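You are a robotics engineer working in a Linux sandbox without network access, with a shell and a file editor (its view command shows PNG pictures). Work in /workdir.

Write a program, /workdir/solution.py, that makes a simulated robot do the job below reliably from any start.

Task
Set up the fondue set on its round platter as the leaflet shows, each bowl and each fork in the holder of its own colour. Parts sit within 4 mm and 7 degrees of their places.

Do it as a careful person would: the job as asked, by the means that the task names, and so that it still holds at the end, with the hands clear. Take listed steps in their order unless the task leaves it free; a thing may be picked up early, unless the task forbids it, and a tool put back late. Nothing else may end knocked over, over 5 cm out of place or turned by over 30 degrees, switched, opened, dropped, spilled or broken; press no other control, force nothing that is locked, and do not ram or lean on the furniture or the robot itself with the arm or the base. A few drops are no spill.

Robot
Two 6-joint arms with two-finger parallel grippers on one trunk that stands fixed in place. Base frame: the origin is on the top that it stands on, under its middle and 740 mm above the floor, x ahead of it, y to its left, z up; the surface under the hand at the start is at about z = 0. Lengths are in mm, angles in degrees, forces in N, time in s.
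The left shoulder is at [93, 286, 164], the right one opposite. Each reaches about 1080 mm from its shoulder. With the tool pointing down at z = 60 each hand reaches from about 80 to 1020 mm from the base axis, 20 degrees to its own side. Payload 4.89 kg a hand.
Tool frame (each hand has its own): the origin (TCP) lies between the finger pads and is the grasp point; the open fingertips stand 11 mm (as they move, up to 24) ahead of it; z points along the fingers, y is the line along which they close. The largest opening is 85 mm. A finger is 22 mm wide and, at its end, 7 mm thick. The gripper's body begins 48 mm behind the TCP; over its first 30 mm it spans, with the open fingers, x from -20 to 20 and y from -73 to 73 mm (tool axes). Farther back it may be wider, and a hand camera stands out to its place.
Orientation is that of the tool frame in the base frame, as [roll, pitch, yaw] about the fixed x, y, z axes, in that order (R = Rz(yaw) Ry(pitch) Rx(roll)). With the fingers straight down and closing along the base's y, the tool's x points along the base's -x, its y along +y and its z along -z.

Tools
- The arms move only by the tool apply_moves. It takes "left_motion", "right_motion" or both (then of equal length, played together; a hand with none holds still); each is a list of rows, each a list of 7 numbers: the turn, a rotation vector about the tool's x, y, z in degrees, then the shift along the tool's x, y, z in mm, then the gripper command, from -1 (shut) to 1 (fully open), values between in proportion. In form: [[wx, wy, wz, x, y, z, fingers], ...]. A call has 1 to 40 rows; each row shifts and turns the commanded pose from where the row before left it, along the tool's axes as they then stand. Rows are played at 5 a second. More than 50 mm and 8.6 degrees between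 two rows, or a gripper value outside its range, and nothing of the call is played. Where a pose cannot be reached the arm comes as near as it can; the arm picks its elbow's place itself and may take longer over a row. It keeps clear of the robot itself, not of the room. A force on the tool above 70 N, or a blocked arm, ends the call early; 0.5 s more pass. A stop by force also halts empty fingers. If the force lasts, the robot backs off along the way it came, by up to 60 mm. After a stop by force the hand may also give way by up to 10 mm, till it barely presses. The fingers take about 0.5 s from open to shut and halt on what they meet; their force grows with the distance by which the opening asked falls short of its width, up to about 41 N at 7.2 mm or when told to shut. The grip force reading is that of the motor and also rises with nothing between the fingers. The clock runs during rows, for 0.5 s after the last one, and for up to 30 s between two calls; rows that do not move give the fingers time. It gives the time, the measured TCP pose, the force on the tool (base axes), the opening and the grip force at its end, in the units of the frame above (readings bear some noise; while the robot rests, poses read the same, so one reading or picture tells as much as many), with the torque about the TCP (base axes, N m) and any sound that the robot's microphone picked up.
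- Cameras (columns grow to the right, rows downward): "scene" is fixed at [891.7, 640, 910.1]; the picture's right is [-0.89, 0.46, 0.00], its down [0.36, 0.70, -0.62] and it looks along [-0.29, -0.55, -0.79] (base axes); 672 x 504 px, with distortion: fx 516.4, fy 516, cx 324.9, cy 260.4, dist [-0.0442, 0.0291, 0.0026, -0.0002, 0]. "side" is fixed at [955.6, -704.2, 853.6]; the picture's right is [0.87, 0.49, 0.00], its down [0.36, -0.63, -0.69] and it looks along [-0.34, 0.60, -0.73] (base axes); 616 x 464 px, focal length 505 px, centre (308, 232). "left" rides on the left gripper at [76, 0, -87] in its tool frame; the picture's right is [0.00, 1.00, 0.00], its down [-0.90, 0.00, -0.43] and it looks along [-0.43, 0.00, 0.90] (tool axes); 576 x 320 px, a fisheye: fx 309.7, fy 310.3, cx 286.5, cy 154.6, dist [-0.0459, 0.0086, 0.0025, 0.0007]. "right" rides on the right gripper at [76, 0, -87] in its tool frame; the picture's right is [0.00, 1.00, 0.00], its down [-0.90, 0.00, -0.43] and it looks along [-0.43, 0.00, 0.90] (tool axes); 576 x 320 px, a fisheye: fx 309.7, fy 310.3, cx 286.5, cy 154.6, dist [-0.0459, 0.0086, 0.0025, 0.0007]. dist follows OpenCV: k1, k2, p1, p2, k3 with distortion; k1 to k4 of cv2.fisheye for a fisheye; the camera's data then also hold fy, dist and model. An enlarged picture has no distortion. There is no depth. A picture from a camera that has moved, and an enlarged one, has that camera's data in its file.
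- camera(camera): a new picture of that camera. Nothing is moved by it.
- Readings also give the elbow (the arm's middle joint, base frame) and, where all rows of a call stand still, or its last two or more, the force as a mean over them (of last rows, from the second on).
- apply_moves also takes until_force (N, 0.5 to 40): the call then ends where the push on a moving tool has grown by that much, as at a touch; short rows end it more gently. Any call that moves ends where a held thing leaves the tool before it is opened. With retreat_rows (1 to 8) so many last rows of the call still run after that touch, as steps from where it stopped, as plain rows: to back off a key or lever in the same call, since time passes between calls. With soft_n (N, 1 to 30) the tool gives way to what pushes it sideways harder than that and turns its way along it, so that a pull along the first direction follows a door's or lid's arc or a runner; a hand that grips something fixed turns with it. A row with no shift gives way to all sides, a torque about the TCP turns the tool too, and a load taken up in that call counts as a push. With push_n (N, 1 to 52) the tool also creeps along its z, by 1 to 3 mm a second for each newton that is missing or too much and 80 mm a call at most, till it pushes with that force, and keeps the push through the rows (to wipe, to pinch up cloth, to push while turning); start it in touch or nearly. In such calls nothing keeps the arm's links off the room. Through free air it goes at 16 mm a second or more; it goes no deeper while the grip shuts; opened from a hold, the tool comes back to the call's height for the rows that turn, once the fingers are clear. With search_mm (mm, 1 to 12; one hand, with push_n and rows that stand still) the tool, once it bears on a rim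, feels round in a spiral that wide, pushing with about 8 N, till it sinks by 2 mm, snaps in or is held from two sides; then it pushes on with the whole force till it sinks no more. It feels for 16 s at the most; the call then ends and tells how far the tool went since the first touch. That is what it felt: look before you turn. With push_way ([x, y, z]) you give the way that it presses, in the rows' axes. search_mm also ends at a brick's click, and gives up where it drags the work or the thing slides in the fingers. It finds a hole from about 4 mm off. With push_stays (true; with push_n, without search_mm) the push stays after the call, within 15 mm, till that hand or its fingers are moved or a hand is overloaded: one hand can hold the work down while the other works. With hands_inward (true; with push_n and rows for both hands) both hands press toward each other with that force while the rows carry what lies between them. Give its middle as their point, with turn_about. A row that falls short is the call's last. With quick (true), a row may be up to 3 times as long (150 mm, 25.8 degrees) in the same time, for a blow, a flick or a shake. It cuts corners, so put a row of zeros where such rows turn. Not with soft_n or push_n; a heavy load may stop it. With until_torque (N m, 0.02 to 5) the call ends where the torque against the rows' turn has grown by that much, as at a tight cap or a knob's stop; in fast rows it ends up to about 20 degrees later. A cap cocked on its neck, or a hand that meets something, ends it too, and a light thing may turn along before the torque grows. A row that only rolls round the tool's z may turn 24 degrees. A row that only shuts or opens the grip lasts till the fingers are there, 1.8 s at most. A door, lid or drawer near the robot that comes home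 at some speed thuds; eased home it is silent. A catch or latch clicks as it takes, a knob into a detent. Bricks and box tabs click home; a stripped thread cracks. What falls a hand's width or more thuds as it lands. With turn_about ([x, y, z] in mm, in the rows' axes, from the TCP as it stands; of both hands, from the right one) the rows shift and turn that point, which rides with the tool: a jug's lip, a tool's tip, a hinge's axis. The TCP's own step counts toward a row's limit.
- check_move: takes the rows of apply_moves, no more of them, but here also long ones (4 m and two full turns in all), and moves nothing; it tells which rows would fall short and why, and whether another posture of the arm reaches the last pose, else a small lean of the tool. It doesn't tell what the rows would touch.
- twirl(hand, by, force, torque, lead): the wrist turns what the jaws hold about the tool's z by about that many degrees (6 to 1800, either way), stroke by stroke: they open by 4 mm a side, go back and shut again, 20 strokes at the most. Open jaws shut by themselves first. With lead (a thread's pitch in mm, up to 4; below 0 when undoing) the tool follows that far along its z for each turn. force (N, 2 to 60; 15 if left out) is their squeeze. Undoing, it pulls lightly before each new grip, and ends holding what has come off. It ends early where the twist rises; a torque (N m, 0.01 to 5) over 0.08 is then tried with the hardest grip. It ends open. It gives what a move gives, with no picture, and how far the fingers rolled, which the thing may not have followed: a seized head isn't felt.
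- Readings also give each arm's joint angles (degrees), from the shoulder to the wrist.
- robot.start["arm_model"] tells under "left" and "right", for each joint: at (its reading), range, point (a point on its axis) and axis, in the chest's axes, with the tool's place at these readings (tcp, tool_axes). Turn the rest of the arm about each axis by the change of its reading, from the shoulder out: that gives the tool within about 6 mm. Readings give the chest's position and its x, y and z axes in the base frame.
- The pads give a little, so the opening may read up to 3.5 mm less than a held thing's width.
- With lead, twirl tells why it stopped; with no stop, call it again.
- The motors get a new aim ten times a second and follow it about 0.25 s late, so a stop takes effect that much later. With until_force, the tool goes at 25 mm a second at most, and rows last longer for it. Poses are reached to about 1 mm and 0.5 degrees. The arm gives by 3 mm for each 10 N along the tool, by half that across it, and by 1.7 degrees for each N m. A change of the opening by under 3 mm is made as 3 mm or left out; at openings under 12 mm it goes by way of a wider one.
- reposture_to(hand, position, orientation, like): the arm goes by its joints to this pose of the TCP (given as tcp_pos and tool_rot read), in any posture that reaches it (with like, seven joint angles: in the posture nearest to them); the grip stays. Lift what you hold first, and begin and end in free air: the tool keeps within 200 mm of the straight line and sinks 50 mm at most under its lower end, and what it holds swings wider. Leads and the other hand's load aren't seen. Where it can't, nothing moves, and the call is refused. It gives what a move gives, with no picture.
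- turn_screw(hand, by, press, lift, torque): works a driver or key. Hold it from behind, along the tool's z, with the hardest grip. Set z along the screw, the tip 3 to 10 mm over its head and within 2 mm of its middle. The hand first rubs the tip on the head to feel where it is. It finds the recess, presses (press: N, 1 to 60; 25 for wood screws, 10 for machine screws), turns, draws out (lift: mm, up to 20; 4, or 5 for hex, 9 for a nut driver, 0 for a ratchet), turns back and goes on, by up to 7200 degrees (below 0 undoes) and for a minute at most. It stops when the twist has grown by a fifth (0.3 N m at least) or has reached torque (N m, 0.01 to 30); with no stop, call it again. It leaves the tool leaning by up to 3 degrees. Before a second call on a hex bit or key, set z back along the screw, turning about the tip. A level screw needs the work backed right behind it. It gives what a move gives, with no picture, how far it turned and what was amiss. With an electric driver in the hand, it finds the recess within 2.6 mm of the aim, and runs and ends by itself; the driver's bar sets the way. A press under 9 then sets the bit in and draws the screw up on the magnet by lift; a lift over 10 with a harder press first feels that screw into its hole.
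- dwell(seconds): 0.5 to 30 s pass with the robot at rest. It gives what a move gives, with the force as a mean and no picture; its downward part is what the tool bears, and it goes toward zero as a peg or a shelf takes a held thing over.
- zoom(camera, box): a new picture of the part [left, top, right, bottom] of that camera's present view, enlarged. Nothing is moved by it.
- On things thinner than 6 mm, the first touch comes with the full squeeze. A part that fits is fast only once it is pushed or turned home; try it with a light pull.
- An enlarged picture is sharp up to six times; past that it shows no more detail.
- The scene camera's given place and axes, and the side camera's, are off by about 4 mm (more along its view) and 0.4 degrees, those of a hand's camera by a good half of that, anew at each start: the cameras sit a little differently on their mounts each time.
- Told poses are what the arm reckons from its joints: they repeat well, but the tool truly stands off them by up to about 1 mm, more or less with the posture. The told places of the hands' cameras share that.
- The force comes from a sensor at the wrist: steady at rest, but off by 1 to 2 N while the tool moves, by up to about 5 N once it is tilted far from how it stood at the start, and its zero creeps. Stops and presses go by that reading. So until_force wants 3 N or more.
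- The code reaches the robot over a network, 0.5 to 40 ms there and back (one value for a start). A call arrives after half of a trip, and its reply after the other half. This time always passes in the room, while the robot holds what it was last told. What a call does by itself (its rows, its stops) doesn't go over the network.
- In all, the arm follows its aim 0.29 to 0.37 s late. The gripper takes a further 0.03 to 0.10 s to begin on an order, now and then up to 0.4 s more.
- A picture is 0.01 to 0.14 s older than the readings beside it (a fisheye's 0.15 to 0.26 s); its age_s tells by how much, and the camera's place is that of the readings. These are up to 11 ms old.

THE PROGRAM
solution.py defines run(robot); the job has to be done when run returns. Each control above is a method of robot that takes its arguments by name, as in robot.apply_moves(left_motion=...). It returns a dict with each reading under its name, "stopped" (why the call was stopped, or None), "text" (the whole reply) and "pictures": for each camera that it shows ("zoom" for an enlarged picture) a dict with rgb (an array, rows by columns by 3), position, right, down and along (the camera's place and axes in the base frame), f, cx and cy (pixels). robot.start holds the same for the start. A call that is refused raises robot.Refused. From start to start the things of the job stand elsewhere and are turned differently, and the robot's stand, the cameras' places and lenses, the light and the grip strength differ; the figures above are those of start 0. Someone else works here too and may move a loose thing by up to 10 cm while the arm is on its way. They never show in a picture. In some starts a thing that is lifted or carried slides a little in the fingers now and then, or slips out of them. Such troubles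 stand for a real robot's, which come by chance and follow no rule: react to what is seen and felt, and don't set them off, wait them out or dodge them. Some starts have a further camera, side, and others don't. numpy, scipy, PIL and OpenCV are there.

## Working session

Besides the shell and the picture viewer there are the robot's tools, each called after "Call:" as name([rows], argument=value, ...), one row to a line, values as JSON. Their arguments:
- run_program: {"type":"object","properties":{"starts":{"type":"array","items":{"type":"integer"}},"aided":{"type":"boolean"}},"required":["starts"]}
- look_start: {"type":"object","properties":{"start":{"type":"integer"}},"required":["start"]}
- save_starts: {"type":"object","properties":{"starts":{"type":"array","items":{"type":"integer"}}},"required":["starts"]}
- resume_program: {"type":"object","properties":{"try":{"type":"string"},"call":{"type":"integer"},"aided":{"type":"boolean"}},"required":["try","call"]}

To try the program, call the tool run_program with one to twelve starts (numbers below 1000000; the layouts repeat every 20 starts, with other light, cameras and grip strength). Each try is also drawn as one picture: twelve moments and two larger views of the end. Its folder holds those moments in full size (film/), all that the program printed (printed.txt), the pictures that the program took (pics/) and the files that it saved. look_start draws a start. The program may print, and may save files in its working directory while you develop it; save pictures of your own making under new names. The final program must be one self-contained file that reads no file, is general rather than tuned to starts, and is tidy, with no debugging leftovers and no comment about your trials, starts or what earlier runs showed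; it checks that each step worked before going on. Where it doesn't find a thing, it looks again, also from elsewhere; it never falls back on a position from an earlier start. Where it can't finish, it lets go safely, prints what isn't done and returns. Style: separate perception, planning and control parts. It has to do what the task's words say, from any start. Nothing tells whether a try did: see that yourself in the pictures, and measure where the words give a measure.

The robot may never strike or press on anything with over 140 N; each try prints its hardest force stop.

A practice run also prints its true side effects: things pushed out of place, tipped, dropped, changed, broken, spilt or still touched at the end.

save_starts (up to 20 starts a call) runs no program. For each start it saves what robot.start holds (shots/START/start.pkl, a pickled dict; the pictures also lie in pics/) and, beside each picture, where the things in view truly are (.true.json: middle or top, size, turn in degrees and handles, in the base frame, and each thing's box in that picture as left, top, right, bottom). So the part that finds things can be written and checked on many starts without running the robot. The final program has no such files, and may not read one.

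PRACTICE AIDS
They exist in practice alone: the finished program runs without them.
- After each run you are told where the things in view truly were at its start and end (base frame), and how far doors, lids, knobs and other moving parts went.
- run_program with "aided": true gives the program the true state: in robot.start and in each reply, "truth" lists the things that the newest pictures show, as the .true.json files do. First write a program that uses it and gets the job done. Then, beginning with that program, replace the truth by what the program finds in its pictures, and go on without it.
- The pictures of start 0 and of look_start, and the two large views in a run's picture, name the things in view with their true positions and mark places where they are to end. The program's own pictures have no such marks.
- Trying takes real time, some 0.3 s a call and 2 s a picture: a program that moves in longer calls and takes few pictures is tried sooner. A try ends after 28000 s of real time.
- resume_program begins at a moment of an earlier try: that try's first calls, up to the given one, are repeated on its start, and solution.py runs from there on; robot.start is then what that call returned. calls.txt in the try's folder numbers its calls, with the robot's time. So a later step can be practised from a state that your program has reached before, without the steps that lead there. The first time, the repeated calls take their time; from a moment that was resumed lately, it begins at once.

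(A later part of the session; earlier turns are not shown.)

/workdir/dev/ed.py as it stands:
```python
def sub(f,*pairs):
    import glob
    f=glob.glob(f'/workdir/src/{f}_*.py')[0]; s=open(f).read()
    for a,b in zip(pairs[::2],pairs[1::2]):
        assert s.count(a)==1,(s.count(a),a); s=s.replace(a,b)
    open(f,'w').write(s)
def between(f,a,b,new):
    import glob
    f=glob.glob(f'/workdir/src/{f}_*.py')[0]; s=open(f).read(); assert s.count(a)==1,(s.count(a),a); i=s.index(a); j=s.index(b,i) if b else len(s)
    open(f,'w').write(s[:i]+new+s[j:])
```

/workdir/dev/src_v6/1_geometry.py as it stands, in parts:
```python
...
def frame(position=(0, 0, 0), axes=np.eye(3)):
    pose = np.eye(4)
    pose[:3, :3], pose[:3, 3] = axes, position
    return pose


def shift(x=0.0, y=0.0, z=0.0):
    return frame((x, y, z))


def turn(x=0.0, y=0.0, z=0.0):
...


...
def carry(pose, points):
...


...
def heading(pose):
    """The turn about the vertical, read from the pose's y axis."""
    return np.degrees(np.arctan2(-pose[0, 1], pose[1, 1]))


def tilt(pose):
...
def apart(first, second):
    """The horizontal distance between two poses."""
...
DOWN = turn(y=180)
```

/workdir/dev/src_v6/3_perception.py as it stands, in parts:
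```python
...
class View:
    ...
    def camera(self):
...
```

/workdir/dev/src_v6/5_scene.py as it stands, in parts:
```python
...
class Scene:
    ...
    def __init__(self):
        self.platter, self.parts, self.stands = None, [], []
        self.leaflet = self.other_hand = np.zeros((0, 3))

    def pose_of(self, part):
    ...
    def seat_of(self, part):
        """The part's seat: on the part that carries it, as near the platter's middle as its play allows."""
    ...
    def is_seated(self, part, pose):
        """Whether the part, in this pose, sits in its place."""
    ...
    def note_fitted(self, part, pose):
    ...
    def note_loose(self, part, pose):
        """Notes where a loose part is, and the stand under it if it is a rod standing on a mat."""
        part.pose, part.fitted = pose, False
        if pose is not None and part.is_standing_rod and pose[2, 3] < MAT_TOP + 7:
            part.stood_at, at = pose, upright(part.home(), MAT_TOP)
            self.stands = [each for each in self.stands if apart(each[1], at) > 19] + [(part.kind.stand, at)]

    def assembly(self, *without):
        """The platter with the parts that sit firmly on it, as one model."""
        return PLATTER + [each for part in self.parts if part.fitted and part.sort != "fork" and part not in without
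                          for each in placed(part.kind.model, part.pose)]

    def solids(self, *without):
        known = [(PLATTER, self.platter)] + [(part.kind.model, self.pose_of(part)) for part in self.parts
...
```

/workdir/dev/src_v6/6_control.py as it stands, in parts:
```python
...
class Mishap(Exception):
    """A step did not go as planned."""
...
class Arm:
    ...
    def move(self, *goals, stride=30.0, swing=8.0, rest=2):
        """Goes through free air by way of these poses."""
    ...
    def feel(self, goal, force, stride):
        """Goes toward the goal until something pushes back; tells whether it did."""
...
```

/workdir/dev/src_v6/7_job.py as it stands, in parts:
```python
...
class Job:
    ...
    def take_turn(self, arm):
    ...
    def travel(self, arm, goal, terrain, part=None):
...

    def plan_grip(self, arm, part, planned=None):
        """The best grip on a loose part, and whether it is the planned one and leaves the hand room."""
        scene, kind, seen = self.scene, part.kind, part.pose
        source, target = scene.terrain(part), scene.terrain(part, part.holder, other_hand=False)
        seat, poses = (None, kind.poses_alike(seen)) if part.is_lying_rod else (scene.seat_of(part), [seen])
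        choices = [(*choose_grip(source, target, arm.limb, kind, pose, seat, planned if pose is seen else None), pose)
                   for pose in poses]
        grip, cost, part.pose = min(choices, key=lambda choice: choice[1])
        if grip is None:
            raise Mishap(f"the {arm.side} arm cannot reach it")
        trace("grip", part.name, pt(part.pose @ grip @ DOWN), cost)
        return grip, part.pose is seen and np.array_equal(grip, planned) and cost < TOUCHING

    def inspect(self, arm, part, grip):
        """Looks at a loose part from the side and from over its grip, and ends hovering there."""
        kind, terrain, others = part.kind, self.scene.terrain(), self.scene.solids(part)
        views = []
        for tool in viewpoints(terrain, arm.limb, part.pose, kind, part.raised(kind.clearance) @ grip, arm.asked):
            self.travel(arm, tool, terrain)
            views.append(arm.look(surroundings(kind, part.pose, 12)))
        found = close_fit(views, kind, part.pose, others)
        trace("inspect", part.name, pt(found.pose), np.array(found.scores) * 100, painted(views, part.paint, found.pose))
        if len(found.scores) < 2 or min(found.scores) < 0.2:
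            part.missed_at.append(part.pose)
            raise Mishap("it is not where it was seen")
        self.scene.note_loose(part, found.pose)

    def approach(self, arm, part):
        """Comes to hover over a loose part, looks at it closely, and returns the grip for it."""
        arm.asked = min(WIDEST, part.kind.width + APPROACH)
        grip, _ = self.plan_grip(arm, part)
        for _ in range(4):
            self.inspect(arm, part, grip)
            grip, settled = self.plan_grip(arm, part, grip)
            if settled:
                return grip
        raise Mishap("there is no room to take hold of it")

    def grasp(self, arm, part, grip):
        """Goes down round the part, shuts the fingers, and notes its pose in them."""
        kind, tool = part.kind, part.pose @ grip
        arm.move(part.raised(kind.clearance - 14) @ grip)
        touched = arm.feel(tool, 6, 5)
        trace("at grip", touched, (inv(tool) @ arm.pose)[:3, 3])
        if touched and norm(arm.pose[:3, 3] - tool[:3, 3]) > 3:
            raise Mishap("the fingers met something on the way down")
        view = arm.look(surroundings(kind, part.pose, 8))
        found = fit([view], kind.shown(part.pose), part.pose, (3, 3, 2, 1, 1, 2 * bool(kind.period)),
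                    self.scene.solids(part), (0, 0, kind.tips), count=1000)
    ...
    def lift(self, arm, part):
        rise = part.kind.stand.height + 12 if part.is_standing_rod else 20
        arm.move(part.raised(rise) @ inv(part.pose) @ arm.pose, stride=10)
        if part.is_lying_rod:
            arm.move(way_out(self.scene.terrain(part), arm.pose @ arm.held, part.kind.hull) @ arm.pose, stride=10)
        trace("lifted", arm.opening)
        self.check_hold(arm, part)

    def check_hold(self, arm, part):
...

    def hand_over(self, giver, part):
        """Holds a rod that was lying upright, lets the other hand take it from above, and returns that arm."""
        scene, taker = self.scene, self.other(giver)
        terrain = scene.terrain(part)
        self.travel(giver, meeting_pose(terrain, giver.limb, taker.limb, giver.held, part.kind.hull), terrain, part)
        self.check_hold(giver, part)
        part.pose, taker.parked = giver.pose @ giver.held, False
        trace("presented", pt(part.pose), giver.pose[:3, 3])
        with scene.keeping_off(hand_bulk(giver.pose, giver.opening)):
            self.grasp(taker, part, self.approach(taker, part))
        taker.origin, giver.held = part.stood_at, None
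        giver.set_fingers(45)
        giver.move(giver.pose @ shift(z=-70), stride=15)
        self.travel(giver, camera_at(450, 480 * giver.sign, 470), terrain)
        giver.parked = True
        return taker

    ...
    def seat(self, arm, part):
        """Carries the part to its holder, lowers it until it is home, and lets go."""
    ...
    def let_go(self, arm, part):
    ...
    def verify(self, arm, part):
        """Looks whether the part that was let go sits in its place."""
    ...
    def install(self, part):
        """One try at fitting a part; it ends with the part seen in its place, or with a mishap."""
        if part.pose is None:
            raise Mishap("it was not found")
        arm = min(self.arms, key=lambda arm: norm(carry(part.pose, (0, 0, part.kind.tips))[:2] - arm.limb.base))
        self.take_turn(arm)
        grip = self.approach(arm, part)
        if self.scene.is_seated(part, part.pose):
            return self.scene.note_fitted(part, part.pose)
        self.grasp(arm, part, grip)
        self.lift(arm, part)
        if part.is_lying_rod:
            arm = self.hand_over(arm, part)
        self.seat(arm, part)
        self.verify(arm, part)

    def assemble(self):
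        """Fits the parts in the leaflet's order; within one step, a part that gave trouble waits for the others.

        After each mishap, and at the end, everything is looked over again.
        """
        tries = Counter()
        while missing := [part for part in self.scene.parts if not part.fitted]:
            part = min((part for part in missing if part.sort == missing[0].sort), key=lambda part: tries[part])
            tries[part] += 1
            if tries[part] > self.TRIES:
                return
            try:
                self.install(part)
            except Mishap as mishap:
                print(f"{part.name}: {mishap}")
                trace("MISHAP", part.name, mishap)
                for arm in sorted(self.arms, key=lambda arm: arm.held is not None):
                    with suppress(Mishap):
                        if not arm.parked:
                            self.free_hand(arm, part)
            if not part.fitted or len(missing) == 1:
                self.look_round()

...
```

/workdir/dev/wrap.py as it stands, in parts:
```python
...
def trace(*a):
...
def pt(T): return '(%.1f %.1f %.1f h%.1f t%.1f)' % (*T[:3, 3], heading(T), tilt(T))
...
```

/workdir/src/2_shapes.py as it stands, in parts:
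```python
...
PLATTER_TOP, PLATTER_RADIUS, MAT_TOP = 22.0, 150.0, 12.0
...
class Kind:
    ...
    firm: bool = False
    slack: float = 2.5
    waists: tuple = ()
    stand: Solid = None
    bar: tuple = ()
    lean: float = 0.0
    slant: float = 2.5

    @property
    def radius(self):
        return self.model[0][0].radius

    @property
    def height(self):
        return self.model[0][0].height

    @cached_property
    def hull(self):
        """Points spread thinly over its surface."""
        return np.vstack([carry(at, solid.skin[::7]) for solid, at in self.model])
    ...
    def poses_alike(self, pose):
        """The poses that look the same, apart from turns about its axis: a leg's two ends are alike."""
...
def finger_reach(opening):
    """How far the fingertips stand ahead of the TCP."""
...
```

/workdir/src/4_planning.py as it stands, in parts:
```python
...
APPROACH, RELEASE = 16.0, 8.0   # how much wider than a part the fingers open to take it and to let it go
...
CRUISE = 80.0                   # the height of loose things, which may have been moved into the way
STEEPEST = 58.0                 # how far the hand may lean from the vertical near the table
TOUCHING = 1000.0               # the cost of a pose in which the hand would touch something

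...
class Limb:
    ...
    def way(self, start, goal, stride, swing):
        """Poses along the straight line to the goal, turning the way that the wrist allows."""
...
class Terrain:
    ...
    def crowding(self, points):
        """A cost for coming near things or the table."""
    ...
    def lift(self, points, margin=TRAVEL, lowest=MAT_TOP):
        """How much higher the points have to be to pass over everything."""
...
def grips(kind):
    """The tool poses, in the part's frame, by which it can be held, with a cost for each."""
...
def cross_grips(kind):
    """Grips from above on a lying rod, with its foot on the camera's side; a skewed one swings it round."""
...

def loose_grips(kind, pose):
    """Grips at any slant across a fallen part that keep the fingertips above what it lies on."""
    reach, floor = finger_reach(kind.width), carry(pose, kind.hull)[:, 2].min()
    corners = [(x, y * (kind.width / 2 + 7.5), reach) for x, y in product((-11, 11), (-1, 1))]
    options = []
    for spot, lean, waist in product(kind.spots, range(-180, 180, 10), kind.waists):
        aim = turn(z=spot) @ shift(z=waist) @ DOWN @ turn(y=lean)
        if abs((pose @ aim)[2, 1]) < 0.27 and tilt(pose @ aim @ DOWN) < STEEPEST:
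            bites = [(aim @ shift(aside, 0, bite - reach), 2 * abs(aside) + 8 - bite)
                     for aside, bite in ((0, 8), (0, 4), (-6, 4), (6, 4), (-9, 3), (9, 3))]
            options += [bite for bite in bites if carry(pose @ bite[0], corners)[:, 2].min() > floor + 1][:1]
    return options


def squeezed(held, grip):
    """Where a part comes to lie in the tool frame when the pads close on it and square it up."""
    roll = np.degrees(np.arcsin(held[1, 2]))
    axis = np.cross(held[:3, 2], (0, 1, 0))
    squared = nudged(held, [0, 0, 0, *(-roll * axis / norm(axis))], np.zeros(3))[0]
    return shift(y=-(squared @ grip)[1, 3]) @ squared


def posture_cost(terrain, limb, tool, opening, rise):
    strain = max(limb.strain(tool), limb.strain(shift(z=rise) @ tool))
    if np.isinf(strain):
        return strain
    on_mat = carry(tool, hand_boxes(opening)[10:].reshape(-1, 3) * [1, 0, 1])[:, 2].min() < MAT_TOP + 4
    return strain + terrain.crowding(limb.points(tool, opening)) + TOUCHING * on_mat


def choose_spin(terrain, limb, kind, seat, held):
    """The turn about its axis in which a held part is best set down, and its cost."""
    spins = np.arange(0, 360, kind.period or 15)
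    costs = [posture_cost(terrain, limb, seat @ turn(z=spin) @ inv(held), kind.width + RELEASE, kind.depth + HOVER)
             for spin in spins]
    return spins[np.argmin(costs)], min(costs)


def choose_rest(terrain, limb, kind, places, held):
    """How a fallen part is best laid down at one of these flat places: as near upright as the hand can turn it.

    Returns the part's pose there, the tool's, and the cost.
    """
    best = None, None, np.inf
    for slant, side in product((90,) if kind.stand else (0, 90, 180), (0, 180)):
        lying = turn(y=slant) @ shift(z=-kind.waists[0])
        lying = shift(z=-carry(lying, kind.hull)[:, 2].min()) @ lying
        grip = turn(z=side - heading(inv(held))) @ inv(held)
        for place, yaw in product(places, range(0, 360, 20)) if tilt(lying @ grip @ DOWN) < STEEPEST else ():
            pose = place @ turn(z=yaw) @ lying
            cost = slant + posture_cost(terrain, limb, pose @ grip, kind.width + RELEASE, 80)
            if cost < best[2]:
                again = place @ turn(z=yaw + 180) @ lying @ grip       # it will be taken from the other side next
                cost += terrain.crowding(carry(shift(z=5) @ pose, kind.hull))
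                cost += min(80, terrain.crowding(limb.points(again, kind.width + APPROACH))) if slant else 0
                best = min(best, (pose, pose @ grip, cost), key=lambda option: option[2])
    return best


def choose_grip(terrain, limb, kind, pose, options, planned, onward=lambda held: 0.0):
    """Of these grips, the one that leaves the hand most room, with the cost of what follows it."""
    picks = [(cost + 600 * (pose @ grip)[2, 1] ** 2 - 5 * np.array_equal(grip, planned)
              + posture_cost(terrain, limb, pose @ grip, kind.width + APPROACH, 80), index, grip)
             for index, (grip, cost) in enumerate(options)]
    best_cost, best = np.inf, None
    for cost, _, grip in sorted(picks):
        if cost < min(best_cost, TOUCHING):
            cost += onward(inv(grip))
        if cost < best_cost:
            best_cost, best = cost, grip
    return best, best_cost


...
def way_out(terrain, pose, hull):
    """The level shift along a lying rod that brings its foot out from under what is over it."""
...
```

```bash
cd /workdir && cat > /tmp/e.py <<'E'
exec(open('/workdir/dev/ed.py').read())
sub(4,'''STEEPEST = 58.0                 # how far the hand may lean from the vertical near the table
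''','')
between(4,'def loose_grips(','def squeezed(','''def is_workable(tool):
    """Whether the hand can lean so close to the table; it can do so less to the side of its camera."""
    return tool[2, 2] < 0 and -0.72 < tool[2, 0] < 0.85 and abs(tool[2, 1]) < 0.27


def restings(kind, held):
    """How the hand can lay a fallen part down, most upright first: its slant and pose, and the tool's pose."""
    ways = []
    for slant, side in product((90,) if kind.stand else (0, 90, 180), (0, 180)):
        lying = turn(y=slant) @ shift(z=-kind.waists[0])
        lying = shift(z=-carry(lying, kind.hull)[:, 2].min()) @ lying
        ways.append((slant, lying, lying @ turn(z=side - heading(inv(held))) @ inv(held)))
    return [way for way in ways if is_workable(way[2])]


def loose_grips(kind, pose):
    """Grips at any lean across a fallen part, the fingertips above what it lies on; dearer if they right it less."""
    reach, floor = finger_reach(kind.width), carry(pose, kind.hull)[:, 2].min()
    corners = [(x, y * (kind.width / 2 + 7.5), reach) for x, y in product((-11, 11), (-1, 1))]
    options = []
    for spot, lean, waist in product(kind.spots, range(-180, 180, 10), kind.waists):
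        aim = turn(z=spot) @ shift(z=waist) @ DOWN @ turn(y=lean)
        if is_workable(pose @ aim) and (ways := restings(kind, inv(aim))):
            bites = [(aim @ shift(aside, 0, bite - reach), ways[0][0] + 2 * abs(aside) - bite)
                     for aside, bite in ((0, 8), (0, 4), (-6, 4), (6, 4), (-9, 3), (9, 3))]
            options += [bite for bite in bites if carry(pose @ bite[0], corners)[:, 2].min() > floor + 1][:1]
    return options


''')
between(4,'def posture_cost(','def choose_spin(','''def posture_cost(terrain, limb, tool, opening, rise):
    strain = max(limb.strain(tool), limb.strain(shift(z=rise) @ tool))
    if np.isinf(strain):
        return strain
    points = limb.points(tool, opening)
    body = points[carry(inv(tool), points)[:, 2] < -45]
    return strain + terrain.crowding(points) + TOUCHING * (body[:, 2].min() < MAT_TOP + 3)


''')
between(4,'def choose_rest(','def choose_grip(','''def choose_rest(terrain, limb, kind, places, held):
    """Where and how a fallen part is best laid down at one of these places: its pose, the tool's, and the cost."""
    best, ways = (None, None, np.inf), restings(kind, held)
    for (slant, lying, tool), place, yaw in product(ways, places, range(0, 360, 20)):
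        at, cost = place @ turn(z=yaw), slant - ways[0][0]
        if cost < best[2]:
            cost += posture_cost(terrain, limb, at @ tool, kind.width + RELEASE, 80)
        if cost < best[2]:
            cost += terrain.crowding(carry(shift(z=2) @ at @ lying, kind.hull))
            if slant:       # it will next be taken from the opposite side
                cost += min(80, terrain.crowding(limb.points(at @ turn(z=180) @ tool, kind.width + APPROACH)))
            best = min(best, (at @ lying, at @ tool, cost), key=lambda option: option[2])
    return best


''')
sub(4,'for cost, _, grip in sorted(picks):','for cost, _, grip in sorted(picks)[:60]:')
sub(5,'''    @property
    def is_lying_rod(self):
        return self.kind.stand is not None and tilt(self.pose) > 55
''','''    @property
    def has_fallen(self):
        return bool(self.kind.waists) and tilt(self.pose) > 50
''','''        self.platter, self.parts, self.stands = None, [], []
''','''        self.platter, self.parts, self.stands = None, [], []
        self.flats = []     # level places on the table, known from the round parts that stood there
''','''            self.stands = [each for each in self.stands if apart(each[1], at) > 19] + [(part.kind.stand, at)]
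''','''            self.stands = [each for each in self.stands if apart(each[1], at) > 19] + [(part.kind.stand, at)]

    def note_taken(self, part):
        """Notes the place that a part is lifted from as a flat one, if the part stood level on the table."""
        pose = part.pose
        if not part.kind.stand and tilt(pose) < 1 and -2 < pose[2, 3] < MAT_TOP + 2:
            self.flats = [flat for flat in self.flats if apart(flat, pose) > 30] + [frame(pose[:3, 3])]
''')
between(7,'    def plan_grip(','    def inspect(','''    def plan_grip(self, arm, part, planned=None):
        """The best grip on a loose part, and whether it is the planned one and leaves the hand room."""
        scene, kind, seen, limb = self.scene, part.kind, part.pose, arm.limb
        source, target = scene.terrain(part), scene.terrain(part, part.holder, other_hand=False)
        if part.has_fallen:
            plans = [(pose, cross_grips(kind), lambda held: 0.0) for pose in kind.poses_alike(seen)]
            plans.append((seen, loose_grips(kind, seen),
                          lambda held: choose_rest(source, limb, kind, scene.flats, held)[2]))
        else:
            plans = [(seen, grips(kind), lambda held: choose_spin(target, limb, kind, scene.seat_of(part), held)[1])]
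        choices = [(*choose_grip(source, limb, kind, pose, options, planned if pose is seen else None, onward), pose)
                   for pose, options, onward in plans]
        grip, cost, part.pose = min(choices, key=lambda choice: choice[1])
        if grip is None:
            raise Mishap(f"the {arm.side} arm cannot reach it")
        trace("grip", part.name, pt(part.pose @ grip @ DOWN), cost)
        return grip, part.pose is seen and np.array_equal(grip, planned) and cost < TOUCHING

''')
sub(7,'''        if part.is_lying_rod:
            arm.move(way_out(''','''        self.scene.note_taken(part)
        if part.has_fallen and part.kind.stand:
            arm.move(way_out(''',
'''    def hand_over(self''','''    def lay_down(self, arm, part):
        """Lays a fallen part down at a flat place with room round it, turned as far upright as the hand can."""
        terrain = self.scene.terrain(part)
        pose, tool, cost = choose_rest(terrain, arm.limb, part.kind, self.scene.flats, arm.held)
        if cost >= TOUCHING:
            raise Mishap("there is no room to lay it down")
        trace("lay down", pt(pose), pt(tool @ DOWN), cost)
        self.travel(arm, shift(z=12) @ tool, terrain, part)
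        self.check_hold(arm, part)
        touched = arm.feel(shift(z=-8) @ tool, 4, 1.5)
        trace("    laid", touched, (arm.pose - tool)[:3, 3])
        self.let_go(arm, part)
        self.scene.note_loose(part, pose)

    def hand_over(self''')
between(7,'''        arm = min(self.arms, key=lambda arm: norm(carry(part.pose''','    def assemble(','''        for _ in range(4):
            arm = min(self.arms, key=lambda arm: norm(carry(part.pose, (0, 0, part.kind.tips))[:2] - arm.limb.base))
            self.take_turn(arm)
            grip = self.approach(arm, part)
            if self.scene.is_seated(part, part.pose):
                return self.scene.note_fitted(part, part.pose)
            self.grasp(arm, part, grip)
            self.lift(arm, part)
            if part.has_fallen and any(np.array_equal(grip, cross) for cross, _ in cross_grips(part.kind)):
                arm = self.hand_over(arm, part)
            if not part.has_fallen:
                self.seat(arm, part)
                return self.verify(arm, part)
            self.lay_down(arm, part)
        raise Mishap("it could not be stood upright")

''')
E
python3 /tmp/e.py; grep -n "is_lying_rod" src/*.py; sed -n 1,60p dev/wrap.py; grep -n "grip cup\|grip red bowl\|grip pan\|grip leg\|stock\|calibrated" runs/025_start14/trace.txt | head -20 | cut -c1-120
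```

```text
# ---- development wrapper (records every call) ----
import pickle as _pk, traceback as _tb, time as _time
class _Rec:
    def __init__(s, robot):
        s._r = robot; s.start = robot.start; s.Refused = robot.Refused; s._f = open('calls.pkl', 'wb'); s.n = 0; s.t = 0
        s._put('start', {}, robot.start)
    def _put(s, name, kw, rep):
        rep = dict(rep)
        if 'pictures' in rep: rep['pictures'] = {k: dict(v, rgb=cv2.imencode('.png', np.asarray(v['rgb']))[1]) for k, v in rep['pictures'].items()}
        _pk.dump((name, kw, rep), s._f); s._f.flush()
    def __getattr__(s, name):
        def call(**kw):
            rep = getattr(s._r, name)(**kw); s.n += 1; s.t = rep.get('time', s.t); s._put(name, kw, rep); return rep
        return call
_REC = [None]
def trace(*a):
    np.set_printoptions(precision=1, suppress=True, linewidth=200)
    print(f'[{_REC[0].n} t{_REC[0].t:.0f}]', *[round(float(x), 2) if isinstance(x, (float, np.floating)) else x for x in a], file=_LOG, flush=True)
def pt(T): return '(%.1f %.1f %.1f h%.1f t%.1f)' % (*T[:3, 3], heading(T), tilt(T))
_run = run
def run(robot):
    global _LOG
    _LOG = open('trace.txt', 'w')
    _REC[0] = _Rec(robot); t0 = _time.process_time()
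    try: _run(_REC[0])
    except Exception: _tb.print_exc(); _tb.print_exc(file=_LOG)
    print('calls', _REC[0].n, 'sim', _REC[0].t, 'cpu', round(_time.process_time() - t0))
1:[42 t63] calibrated left (78.2 -0.8 -88.3 h89.9 t25.4) (572.2 8.2 -0.0 h-2.2 t0.0)
2:[54 t88] calibrated right (75.7 1.0 -88.0 h90.1 t25.2) (572.6 7.7 -0.0 h-2.3 t0.0)
22:[54 t88] grip cup (422.9 -208.2 43.9 h45.0 t0.0) 13.32
24:[58 t126] grip cup (423.2 -208.0 43.0 h45.0 t0.0) 8.32
62:[113 t225] grip leg (679.5 292.8 81.0 h-60.0 t0.0) 0.16
64:[117 t233] grip leg (679.6 292.0 79.6 h-60.0 t0.0) -4.84
74:[132 t259] grip leg (679.5 338.4 79.8 h60.0 t0.0) 0.32
76:[136 t268] grip leg (679.6 337.5 79.6 h60.0 t0.0) -4.68
86:[151 t294] grip leg (679.6 381.5 79.2 h90.0 t10.0) 4.89
88:[155 t304] grip leg (679.5 380.5 79.8 h90.0 t10.0) -0.11
110:[193 t377] grip red bowl (507.1 214.4 49.6 h-30.0 t0.0) 42.87
112:[197 t386] grip red bowl (506.5 214.2 48.2 h-30.0 t0.0) 37.87
170:[291 t554] grip pan (423.8 -415.8 74.3 h-45.0 t0.0) 0.33
172:[295 t562] grip pan (424.2 -416.2 74.5 h-45.1 t0.0) -4.67
258:[465 t906] stock (572.4 7.9 -0.4 h-2.3 t0.0) 0.35
```

```bash
cd /workdir && ls && wc -l src/*.py
```

```text
build.py
dev
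mont.py
pics
runs
shots
solution.py
src
start0
tr.py
v
   97 src/1_geometry.py
  273 src/2_shapes.py
  502 src/3_perception.py
  304 src/4_planning.py
  137 src/5_scene.py
  111 src/6_control.py
  467 src/7_job.py
 1891 total
```

```bash
cd /workdir && cat src/1_geometry.py src/2_*.py
```

```text
"""Sets up a fondue set on its platter with two arms and their hand cameras.

Sections: geometry, shapes, perception, planning, the scene, control, the job.
Lengths are in mm, angles in degrees, forces in N; a pose is a 4 x 4 matrix.
"""
from collections import Counter
from contextlib import contextmanager, suppress
from copy import copy
from dataclasses import dataclass, field
from functools import cached_property, lru_cache
from itertools import cycle, islice, product

import cv2
import numpy as np
from numpy.linalg import inv, norm
from scipy.optimize import least_squares, linear_sum_assignment
from scipy.spatial.transform import Rotation


# =============================================================================
# Geometry
# =============================================================================

def frame(position=(0, 0, 0), axes=np.eye(3)):
    pose = np.eye(4)
    pose[:3, :3], pose[:3, 3] = axes, position
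    return pose


def shift(x=0.0, y=0.0, z=0.0):
    return frame((x, y, z))


def turn(x=0.0, y=0.0, z=0.0):
    return frame(axes=Rotation.from_rotvec([x, y, z], degrees=True).as_matrix())


def polar(radius, angle, z=0.0):
    """The pose at this radius and angle, with its x axis pointing outward."""
    return turn(z=angle) @ shift(radius, 0, z)


def carry(pose, points):
    return np.asarray(points, float) @ pose[:3, :3].T + pose[:3, 3]


def nudged(pose, steps, pivot):
    """The poses reached by each row of steps: a shift, and a turn about the pivot."""
    steps = np.atleast_2d(steps)
    turns = Rotation.from_rotvec(steps[:, 3:], degrees=True).as_matrix()
    poses = np.tile(np.eye(4), (len(steps), 1, 1))
    poses[:, :3, :3] = turns @ pose[:3, :3]
    poses[:, :3, 3] = pivot + steps[:, :3] + turns @ (pose[:3, 3] - pivot)
    return poses


def rotation_vector(pose):
    return Rotation.from_matrix(pose[:3, :3]).as_rotvec(degrees=True)


def wrap(angle, period=360.0):
    return (angle + period / 2) % period - period / 2


def heading(pose):
    """The turn about the vertical, read from the pose's y axis."""
    return np.degrees(np.arctan2(-pose[0, 1], pose[1, 1]))


def tilt(pose):
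    return np.degrees(np.arccos(np.clip(pose[2, 2], -1, 1)))


def upright(pose, z):
    """The same place and heading, standing level at height z."""
    return shift(pose[0, 3], pose[1, 3], z) @ turn(z=heading(pose))


def apart(first, second):
    """The horizontal distance between two poses."""
    return norm(first[:2, 3] - second[:2, 3])


def segment(start, end, spacing):
    count = max(2, int(norm(np.subtract(end, start)) / spacing) + 1)
    return np.linspace(start, end, count)


def revolve(radius, z, spacing, least=1):
    count = max(least, int(2 * np.pi * radius / spacing))
    angle = np.linspace(0, 2 * np.pi, count, endpoint=False)
    return np.stack([radius * np.cos(angle), radius * np.sin(angle), np.full(count, z)], 1)


DOWN = turn(y=180)


# =============================================================================
# Shapes: the parts of the set and the robot's hand
# =============================================================================

class Solid:
    """A body turned about its z axis, with the edges that a camera can see on it.

    section: its outline in (r, z); rims: visible circles (r, z); walls: stretches
    (r0, z0, r1, z1) that show a silhouette; lines: straight edges of attachments.
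    A plain body shows no contrast against itself, so only its contour counts.
    """
    CELL = 0.25

    def __init__(self, section, rims=(), walls=(), lines=(), plain=False):
        self.section = np.array(section, float)
        self.rims, self.walls, self.lines, self.plain = rims, walls, lines, plain
        self.radius, self.height = self.section.max(0)

    @cached_property
    def _filled(self):
        cells = np.round(self.section / self.CELL).astype(np.int32) + [0, 4]
        filled = cv2.fillPoly(np.zeros(cells.max(0)[::-1] + 5, np.uint8), [cells], 1)
        return cv2.erode(filled, np.ones((5, 5), np.uint8)).astype(bool)

    @cached_property
    def skin(self):
        """Points that cover the whole surface."""
        corners = zip(self.section, np.roll(self.section, -1, 0))
        rings = [revolve(r, z, 1.5) for a, b in corners for r, z in segment(a, b, 1.5)]
        return np.concatenate(rings + [segment(a, b, 1.5) for a, b in self.lines])

    def edges(self, eye):
        """Edge points and their directions, for a camera at eye."""
        points, ways = [np.zeros((0, 3))], [np.zeros((0, 3))]
        for r, z in self.rims:
            ring = revolve(r, z, 2.2 * np.sqrt(r / 7), 16)
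            points.append(ring)
            ways.append(np.cross([0, 0, 1 / r], ring))
        lines = list(self.lines)
        for (r0, z0, r1, z1), side in product(self.walls, (-1, 1)):
            reach = (r0 + (r1 - r0) * (eye[2] - z0) / (z1 - z0)) / (norm(eye[:2]) + 1e-6)
            if abs(reach) < 0.9:
                angle = np.arctan2(eye[1], eye[0]) + side * np.arccos(reach)
                c, s = np.cos(angle), np.sin(angle)
                lines.append(((r0 * c, r0 * s, z0), (r1 * c, r1 * s, z1)))
        for start, end in lines:
            way = np.subtract(end, start)
            points.append(segment(start, end, max(3.5, norm(way) / 24)))
            ways.append(np.tile(way / norm(way), (len(points[-1]), 1)))
        return np.concatenate(points), np.concatenate(ways)

    def blocks(self, points, eye, behind=False):
        """Whether the body lies between each point and the eye (or behind the point)."""
        rays = eye - points
        rays /= norm(rays, axis=1, keepdims=True)
        offset = [0, 0, self.height / 2] - points
        along = (offset * rays).sum(1)
        room = self.radius ** 2 + self.height ** 2 / 4 - (offset ** 2).sum(1) + along ** 2
        near = np.flatnonzero(room > 0)
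        t = along[near, None] + np.sqrt(room[near, None]) * np.linspace(-1, 1, 90)
        probes = points[near, None] + t[..., None] * rays[near, None]
        rows, columns = self._filled.shape
        r = np.minimum(np.hypot(probes[..., 0], probes[..., 1]) / self.CELL + 0.5, columns - 1)
        z = np.clip(probes[..., 2] / self.CELL + 4.5, 0, rows - 1)
        blocked = np.zeros(len(points), bool)
        blocked[near] = (self._filled[z.astype(int), r.astype(int)] & (behind | (t > 0))).any(1)
        return blocked


def tube(inner, outer, height, top_face, walls=False):
    section = [(inner, 0), (outer, 0), (outer, height), (top_face[0], height),
               (inner, height - top_face[0] + inner)]
    return Solid(section, [(r, height) for r in top_face],
                 [(outer, 5, outer, height - 3)] if walls else ())


def post(radius, height):
    return Solid([(0, 0), (radius, 0), (radius, height), (0, height)])


def alone(solid):
    """A model is a list of solids with their poses; this one has a single solid."""
    return [(solid, np.eye(4))]


def placed(model, pose):
    return [(solid, pose @ at) for solid, at in model]


PLATTER_TOP, PLATTER_RADIUS, MAT_TOP = 22.0, 150.0, 12.0
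RING_PLACES = [polar(118, 180 + 72 * k, PLATTER_TOP) for k in range(5)]
TUBE_PLACES = [polar(126, 72 * k, PLATTER_TOP) for k in range(5)]
SOCKET_PLACES = [polar(68, 180 + 120 * k, PLATTER_TOP) for k in range(3)]
BOWL_RING = tube(24.5, 28.6, 6, (26.3, 28.4))
FORK_TUBE = tube(5.75, 10.5, 60, (7.3, 10.0), walls=True)
SOCKET = tube(4.3, 9.5, 12, (5.3, 8.9))
PLATTER = (alone(Solid([(0, 0), (150, 0), (150, 22), (0, 22)], [(149.5, 22)]))
           + [(tube(28.5, 32.6, 6, (30.3, 32.4)), shift(z=PLATTER_TOP))]
           + [(BOWL_RING, at) for at in RING_PLACES]
           + [(FORK_TUBE, at) for at in TUBE_PLACES]
           + [(SOCKET, at) for at in SOCKET_PLACES])

CUP = alone(Solid([(0, 0), (28, 0), (28, 34), (26.6, 34), (25, 32.4), (25, 4), (0, 4)],
                  [(28, 33.8), (25, 33.5), (28, 0.8)], [(28, 3, 28, 31)]))
TIN = alone(Solid([(0, 0), (23, 0), (23, 21), (0, 21)],
                  [(21, 21), (22.7, 20.5), (23, 1)], [(23, 3, 23, 18)]))
CROWN = alone(Solid([(13, 0), (24, 0), (24, 6), (29, 6), (29, 16), (13, 16)],
                    [(28.6, 15.9), (13.5, 15.9), (28.8, 6.2)]))
LEG = alone(Solid([(0, 0), (4, 0), (4, 11), (7, 11), (7, 81), (4, 81), (4, 92), (0, 92)],
                  [(4, 1), (7, 11.3), (7, 80.7), (4, 91)], [(7, 13, 7, 79), (4, 83, 4, 90)],
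                  plain=True))
SPOKE = [((57, 4.5, 3), (37, 4.5, 3)), ((57, -4.5, 3), (37, -4.5, 3))]
EYE = Solid([(4.7, 0), (10.5, 0), (10.5, 9), (4.7, 9)],
            [(10.5, 8.7), (10.5, 0.3), (4.7, 8), (4.7, 1)], plain=True)
TRIVET = (alone(Solid([(59, 0), (74, 0), (74, 9), (61, 9), (59, 7)],
                      [(73.8, 8.5), (73.7, 0.3), (59, 6.5), (59, 0.8)], plain=True,
                      lines=[carry(turn(z=120 * k), line) for k in range(3) for line in SPOKE]))
          + [(EYE, polar(68, 180 + 120 * k)) for k in range(3)])
BOWL = alone(Solid([(0, 0), (23.3, 0), (23.3, 8), (27.9, 20), (27.9, 35), (24.9, 35),
                    (24.9, 20), (20, 4), (0, 4)],
                   [(27.9, 35), (24.9, 35), (23.2, 0.8)], [(27.9, 21, 27.9, 33)]))
HANDLE = [((76, 17.5, 57), (90, 17.5, 57)), ((76, -17.5, 57), (90, -17.5, 57)),
          ((92, -15, 57), (92, 15, 57))]
PAN = alone(Solid([(0, 0), (57, 0), (57, 8), (74, 35), (74, 72), (70.2, 72), (70.2, 35),
                   (53, 5), (0, 5)], [(74.1, 71.8), (70.25, 71.8), (52.1, 5)],
                  lines=[carry(turn(z=side), line) for side in (90, 270) for line in HANDLE]))
GUARD = alone(Solid([(65, 0), (68.5, 0), (68.5, 6), (76.6, 6), (76.6, 7.7), (40, 9), (40, 24.2),
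                     (37.4, 24.2), (37.2, 5.4), (65, 7)], [(39.9, 23.6), (37.5, 24.1), (37.15, 5.4), (76.6, 7.4)]))
FORK = alone(Solid([(0, 0), (4, 0), (4, 23), (2, 30), (2, 135), (4, 135), (6.2, 146), (6.2, 187), (6.45, 187),
                    (6.45, 213), (4.5, 215), (0, 215)], [(4, 135), (6.45, 187), (6.2, 213.5)],
                   [(2.05, 50, 2.05, 132), (4, 135, 6.2, 146), (6.2, 147, 6.2, 184), (6.45, 188, 6.45, 212)]))
CAP = alone(Solid([(0, 187), (6.45, 187), (6.45, 213), (4.5, 215), (0, 215)],
                  [(6.45, 187), (6.2, 213.5)], [(6.45, 188, 6.45, 212)], plain=True))
NECK = alone(Solid(FORK[0][0].section, [(4, 135)], [(4, 135, 6.2, 146)]))

LEAFLET_CORNERS = np.array([(0, -212, 1), (0, 212, 1), (-147, 212, 264), (-147, -212, 264)], float)
LEAFLET = alone(Solid([(0, 0), (1, 0), (1, 1)],
                      lines=list(zip(LEAFLET_CORNERS, np.roll(LEAFLET_CORNERS, -1, 0)))))


def leaflet_points(pose, spacing):
    a, b, c, d = carry(pose, LEAFLET_CORNERS)
    return np.concatenate([segment(*ends, spacing) for ends in zip(segment(a, d, spacing), segment(b, c, spacing))])


@dataclass(frozen=True)
class Kind:
    """What a sort of part looks like, and how it is held and seated.

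    paint: rings (colour, r, z) on it, None standing for the part's own colour;
    width: what the fingers close on; tips: the height on it that they reach down to;
    depth: how far it enters its holder while it is held; play: its room there to each side;
    fall: how far it sinks on when it is let go; rims: radii of the circles on its top;
    period: its symmetry (0 if round); wall: the radius of the wall that the fingers pinch
    (0 if they go across it); spots: the angles at which it may be held; firm: whether its
    holder can bear being felt over for the hole; slack: how far above its reckoned seat it
    may stop and count as home; waists: the heights at which it is taken when it has fallen.
    For rods only: stand: what it stands in at first; bar: the stretch (z0, z1) that has its
    colour; lean: how far it is leant against its holder before it is let go; slant: the
    most that it may stand aslant there.
    """
    model: list
    paint: list
    width: float
    tips: float
    depth: float
    play: float
    fall: float = 0.0
    rims: tuple = ()
    period: float = 0.0
    wall: float = 0.0
    spots: tuple = tuple(range(0, 360, 15))
    firm: bool = False
    slack: float = 2.5
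    waists: tuple = ()
    stand: Solid = None
    bar: tuple = ()
    lean: float = 0.0
    slant: float = 2.5

    @property
    def radius(self):
        return self.model[0][0].radius

    @property
    def height(self):
        return self.model[0][0].height

    @cached_property
    def hull(self):
        """Points spread thinly over its surface."""
        return np.vstack([carry(at, solid.skin[::7]) for solid, at in self.model])

    def shown(self, pose):
        """The model of a loose part in this pose: an upright rod's foot is hidden in its stand."""
        return self.model + alone(self.stand) if self.stand and tilt(pose) < 20 else self.model

    def poses_alike(self, pose):
        """The poses that look the same, apart from turns about its axis: a leg's two ends are alike."""
        return [pose, pose @ shift(z=self.height) @ turn(x=180)] if self.model is LEG else [pose]

    @property
    def clearance(self):
        """How far the hand rises from its grip to hover clear of the part."""
        return self.height - self.tips + 20 + 0.5 * self.radius


KINDS = {
    "cup": Kind(CUP, [("grey", 16, 34), ("grey", 26.5, 34)], 56, 11, 6, 0.6, rims=(28, 25), firm=True,
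                waists=(17,)),
    "tin": Kind(TIN, [("sky", 8, 21), ("sky", 17, 21)], 46, 11, 10, 1.5, fall=20, rims=(22,), waists=(10.5,)),
    "crown": Kind(CROWN, [("gold", 16, 16), ("gold", 26, 16)], 58, 6.5, 6, 0.5, rims=(28.5, 13.5),
                  firm=True, waists=(11,)),
    "leg": Kind(LEG, [("dark", 2, z) for z in (25, 45, 65, 80)], 14, 42, 11, 0.5,
                waists=(22, 46, 70), stand=post(11, 12), bar=(11, 81)),
    "trivet": Kind(TRIVET, [("dark", 63, 9), ("dark", 70, 9)], 15, 1.5, 11, 0.6, rims=(74, 59),
                   period=120, wall=66.5, spots=tuple(range(30, 360, 60))),
    "bowl": Kind(BOWL, [(None, 26.4, 35)], 55, 16, 6, 1.0, rims=(27.9, 24.9), waists=(27.5,)),
    "pan": Kind(PAN, [("orange", 72, 72)], 4, 38, 5, 1.4, rims=(74, 70.2), period=180, wall=72.1,
                spots=tuple(side + angle for side in (0, 180) for angle in range(-45, 46, 15))),
    "guard": Kind(GUARD, [("grey", 50, 10), ("grey", 68, 10)], 3, 11.5, 7, 1.3, rims=(38.7, 76.5), wall=38.7),
    "fork": Kind(FORK, [(None, 2, 195), (None, 2, 208)], 13, 172, 60, 1.5, slack=16,
                 waists=(151, 176, 204), stand=post(11, 70), bar=(187, 215), lean=2.4, slant=6.1),
}

COLOURS = ("red", "yellow", "green", "blue", "purple")
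# Each shade: hue and its half width, the range of saturation, the range of brightness against white.
YELLOW = (53, 14, 0.33, 9, 0.4, 9)
PAINTS = {
    "red": [(2, 11, 0.33, 9, 0.25, 9)],
    "yellow": [YELLOW],
    "green": [(118, 42, 0.17, 9, 0.15, 9)],
    "blue": [(230, 18, 0.2, 9, 0.15, 9)],
    "purple": [(288, 30, 0.16, 9, 0.15, 9)],
    "sky": [(205, 14, 0.35, 9, 0.4, 9)],
    "gold": [(39, 13, 0.62, 9, 0.2, 9), YELLOW],
    "orange": [(14, 10, 0.48, 9, 0.4, 9)],
    "grey": [(0, 360, -1, 0.36, 0.25, 9)],
    "dark": [(0, 360, -1, 0.4, -1, 0.48), (0, 360, -1, 9, -1, 0.24)],
}

WIDEST = 85.0
CAMERA_PLACE = np.array([76.0, 0.0, -87.0])
CAMERA_PITCH = 25.45


def finger_reach(opening):
    """How far the fingertips stand ahead of the TCP."""
    return np.sqrt(57 ** 2 - (opening / 2 - 5.5) ** 2) - 32.4


def hand_boxes(opening):
    """The hand as boxes (low corner, high corner) in the tool frame; fingers first."""
    tip, pad = finger_reach(opening), opening / 2
    finger = [((-11, pad, tip - 38), (11, pad + 7.5, tip)),
              ((-8, pad, tip - 45), (8, pad + 14, tip - 6)),
              ((-15, pad, tip - 60), (15, pad + 22, tip - 36)),
              ((-15, pad, tip - 62), (15, pad + 31, tip - 43)),
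              ((-20, 0, -100), (20, 62 + opening / 6, -48))]
    mirrored = [((a[0], -b[1], a[2]), (b[0], -a[1], b[2])) for a, b in finger]
    body = [((-40, -40, -150), (40, 40, -72)), ((-58, -25, -130), (0, 25, -78)),
            ((40, -25, -135), (102, 25, -78))]
    return np.array(finger + mirrored + body, float)


def hand_blocks(points, eye, opening):
    """Whether the fingers lie between each point and the eye (all in the tool frame)."""
    boxes = hand_boxes(opening)[:10] + np.array([-0.8, 0.8])[:, None]
    t = (boxes - eye) / (points - eye + 1e-9)[:, None, None]
    enter, leave = t.min(2).max(2), t.max(2).min(2)
    return ((enter < leave) & (enter < 1) & (leave > 0)).any(1)
```

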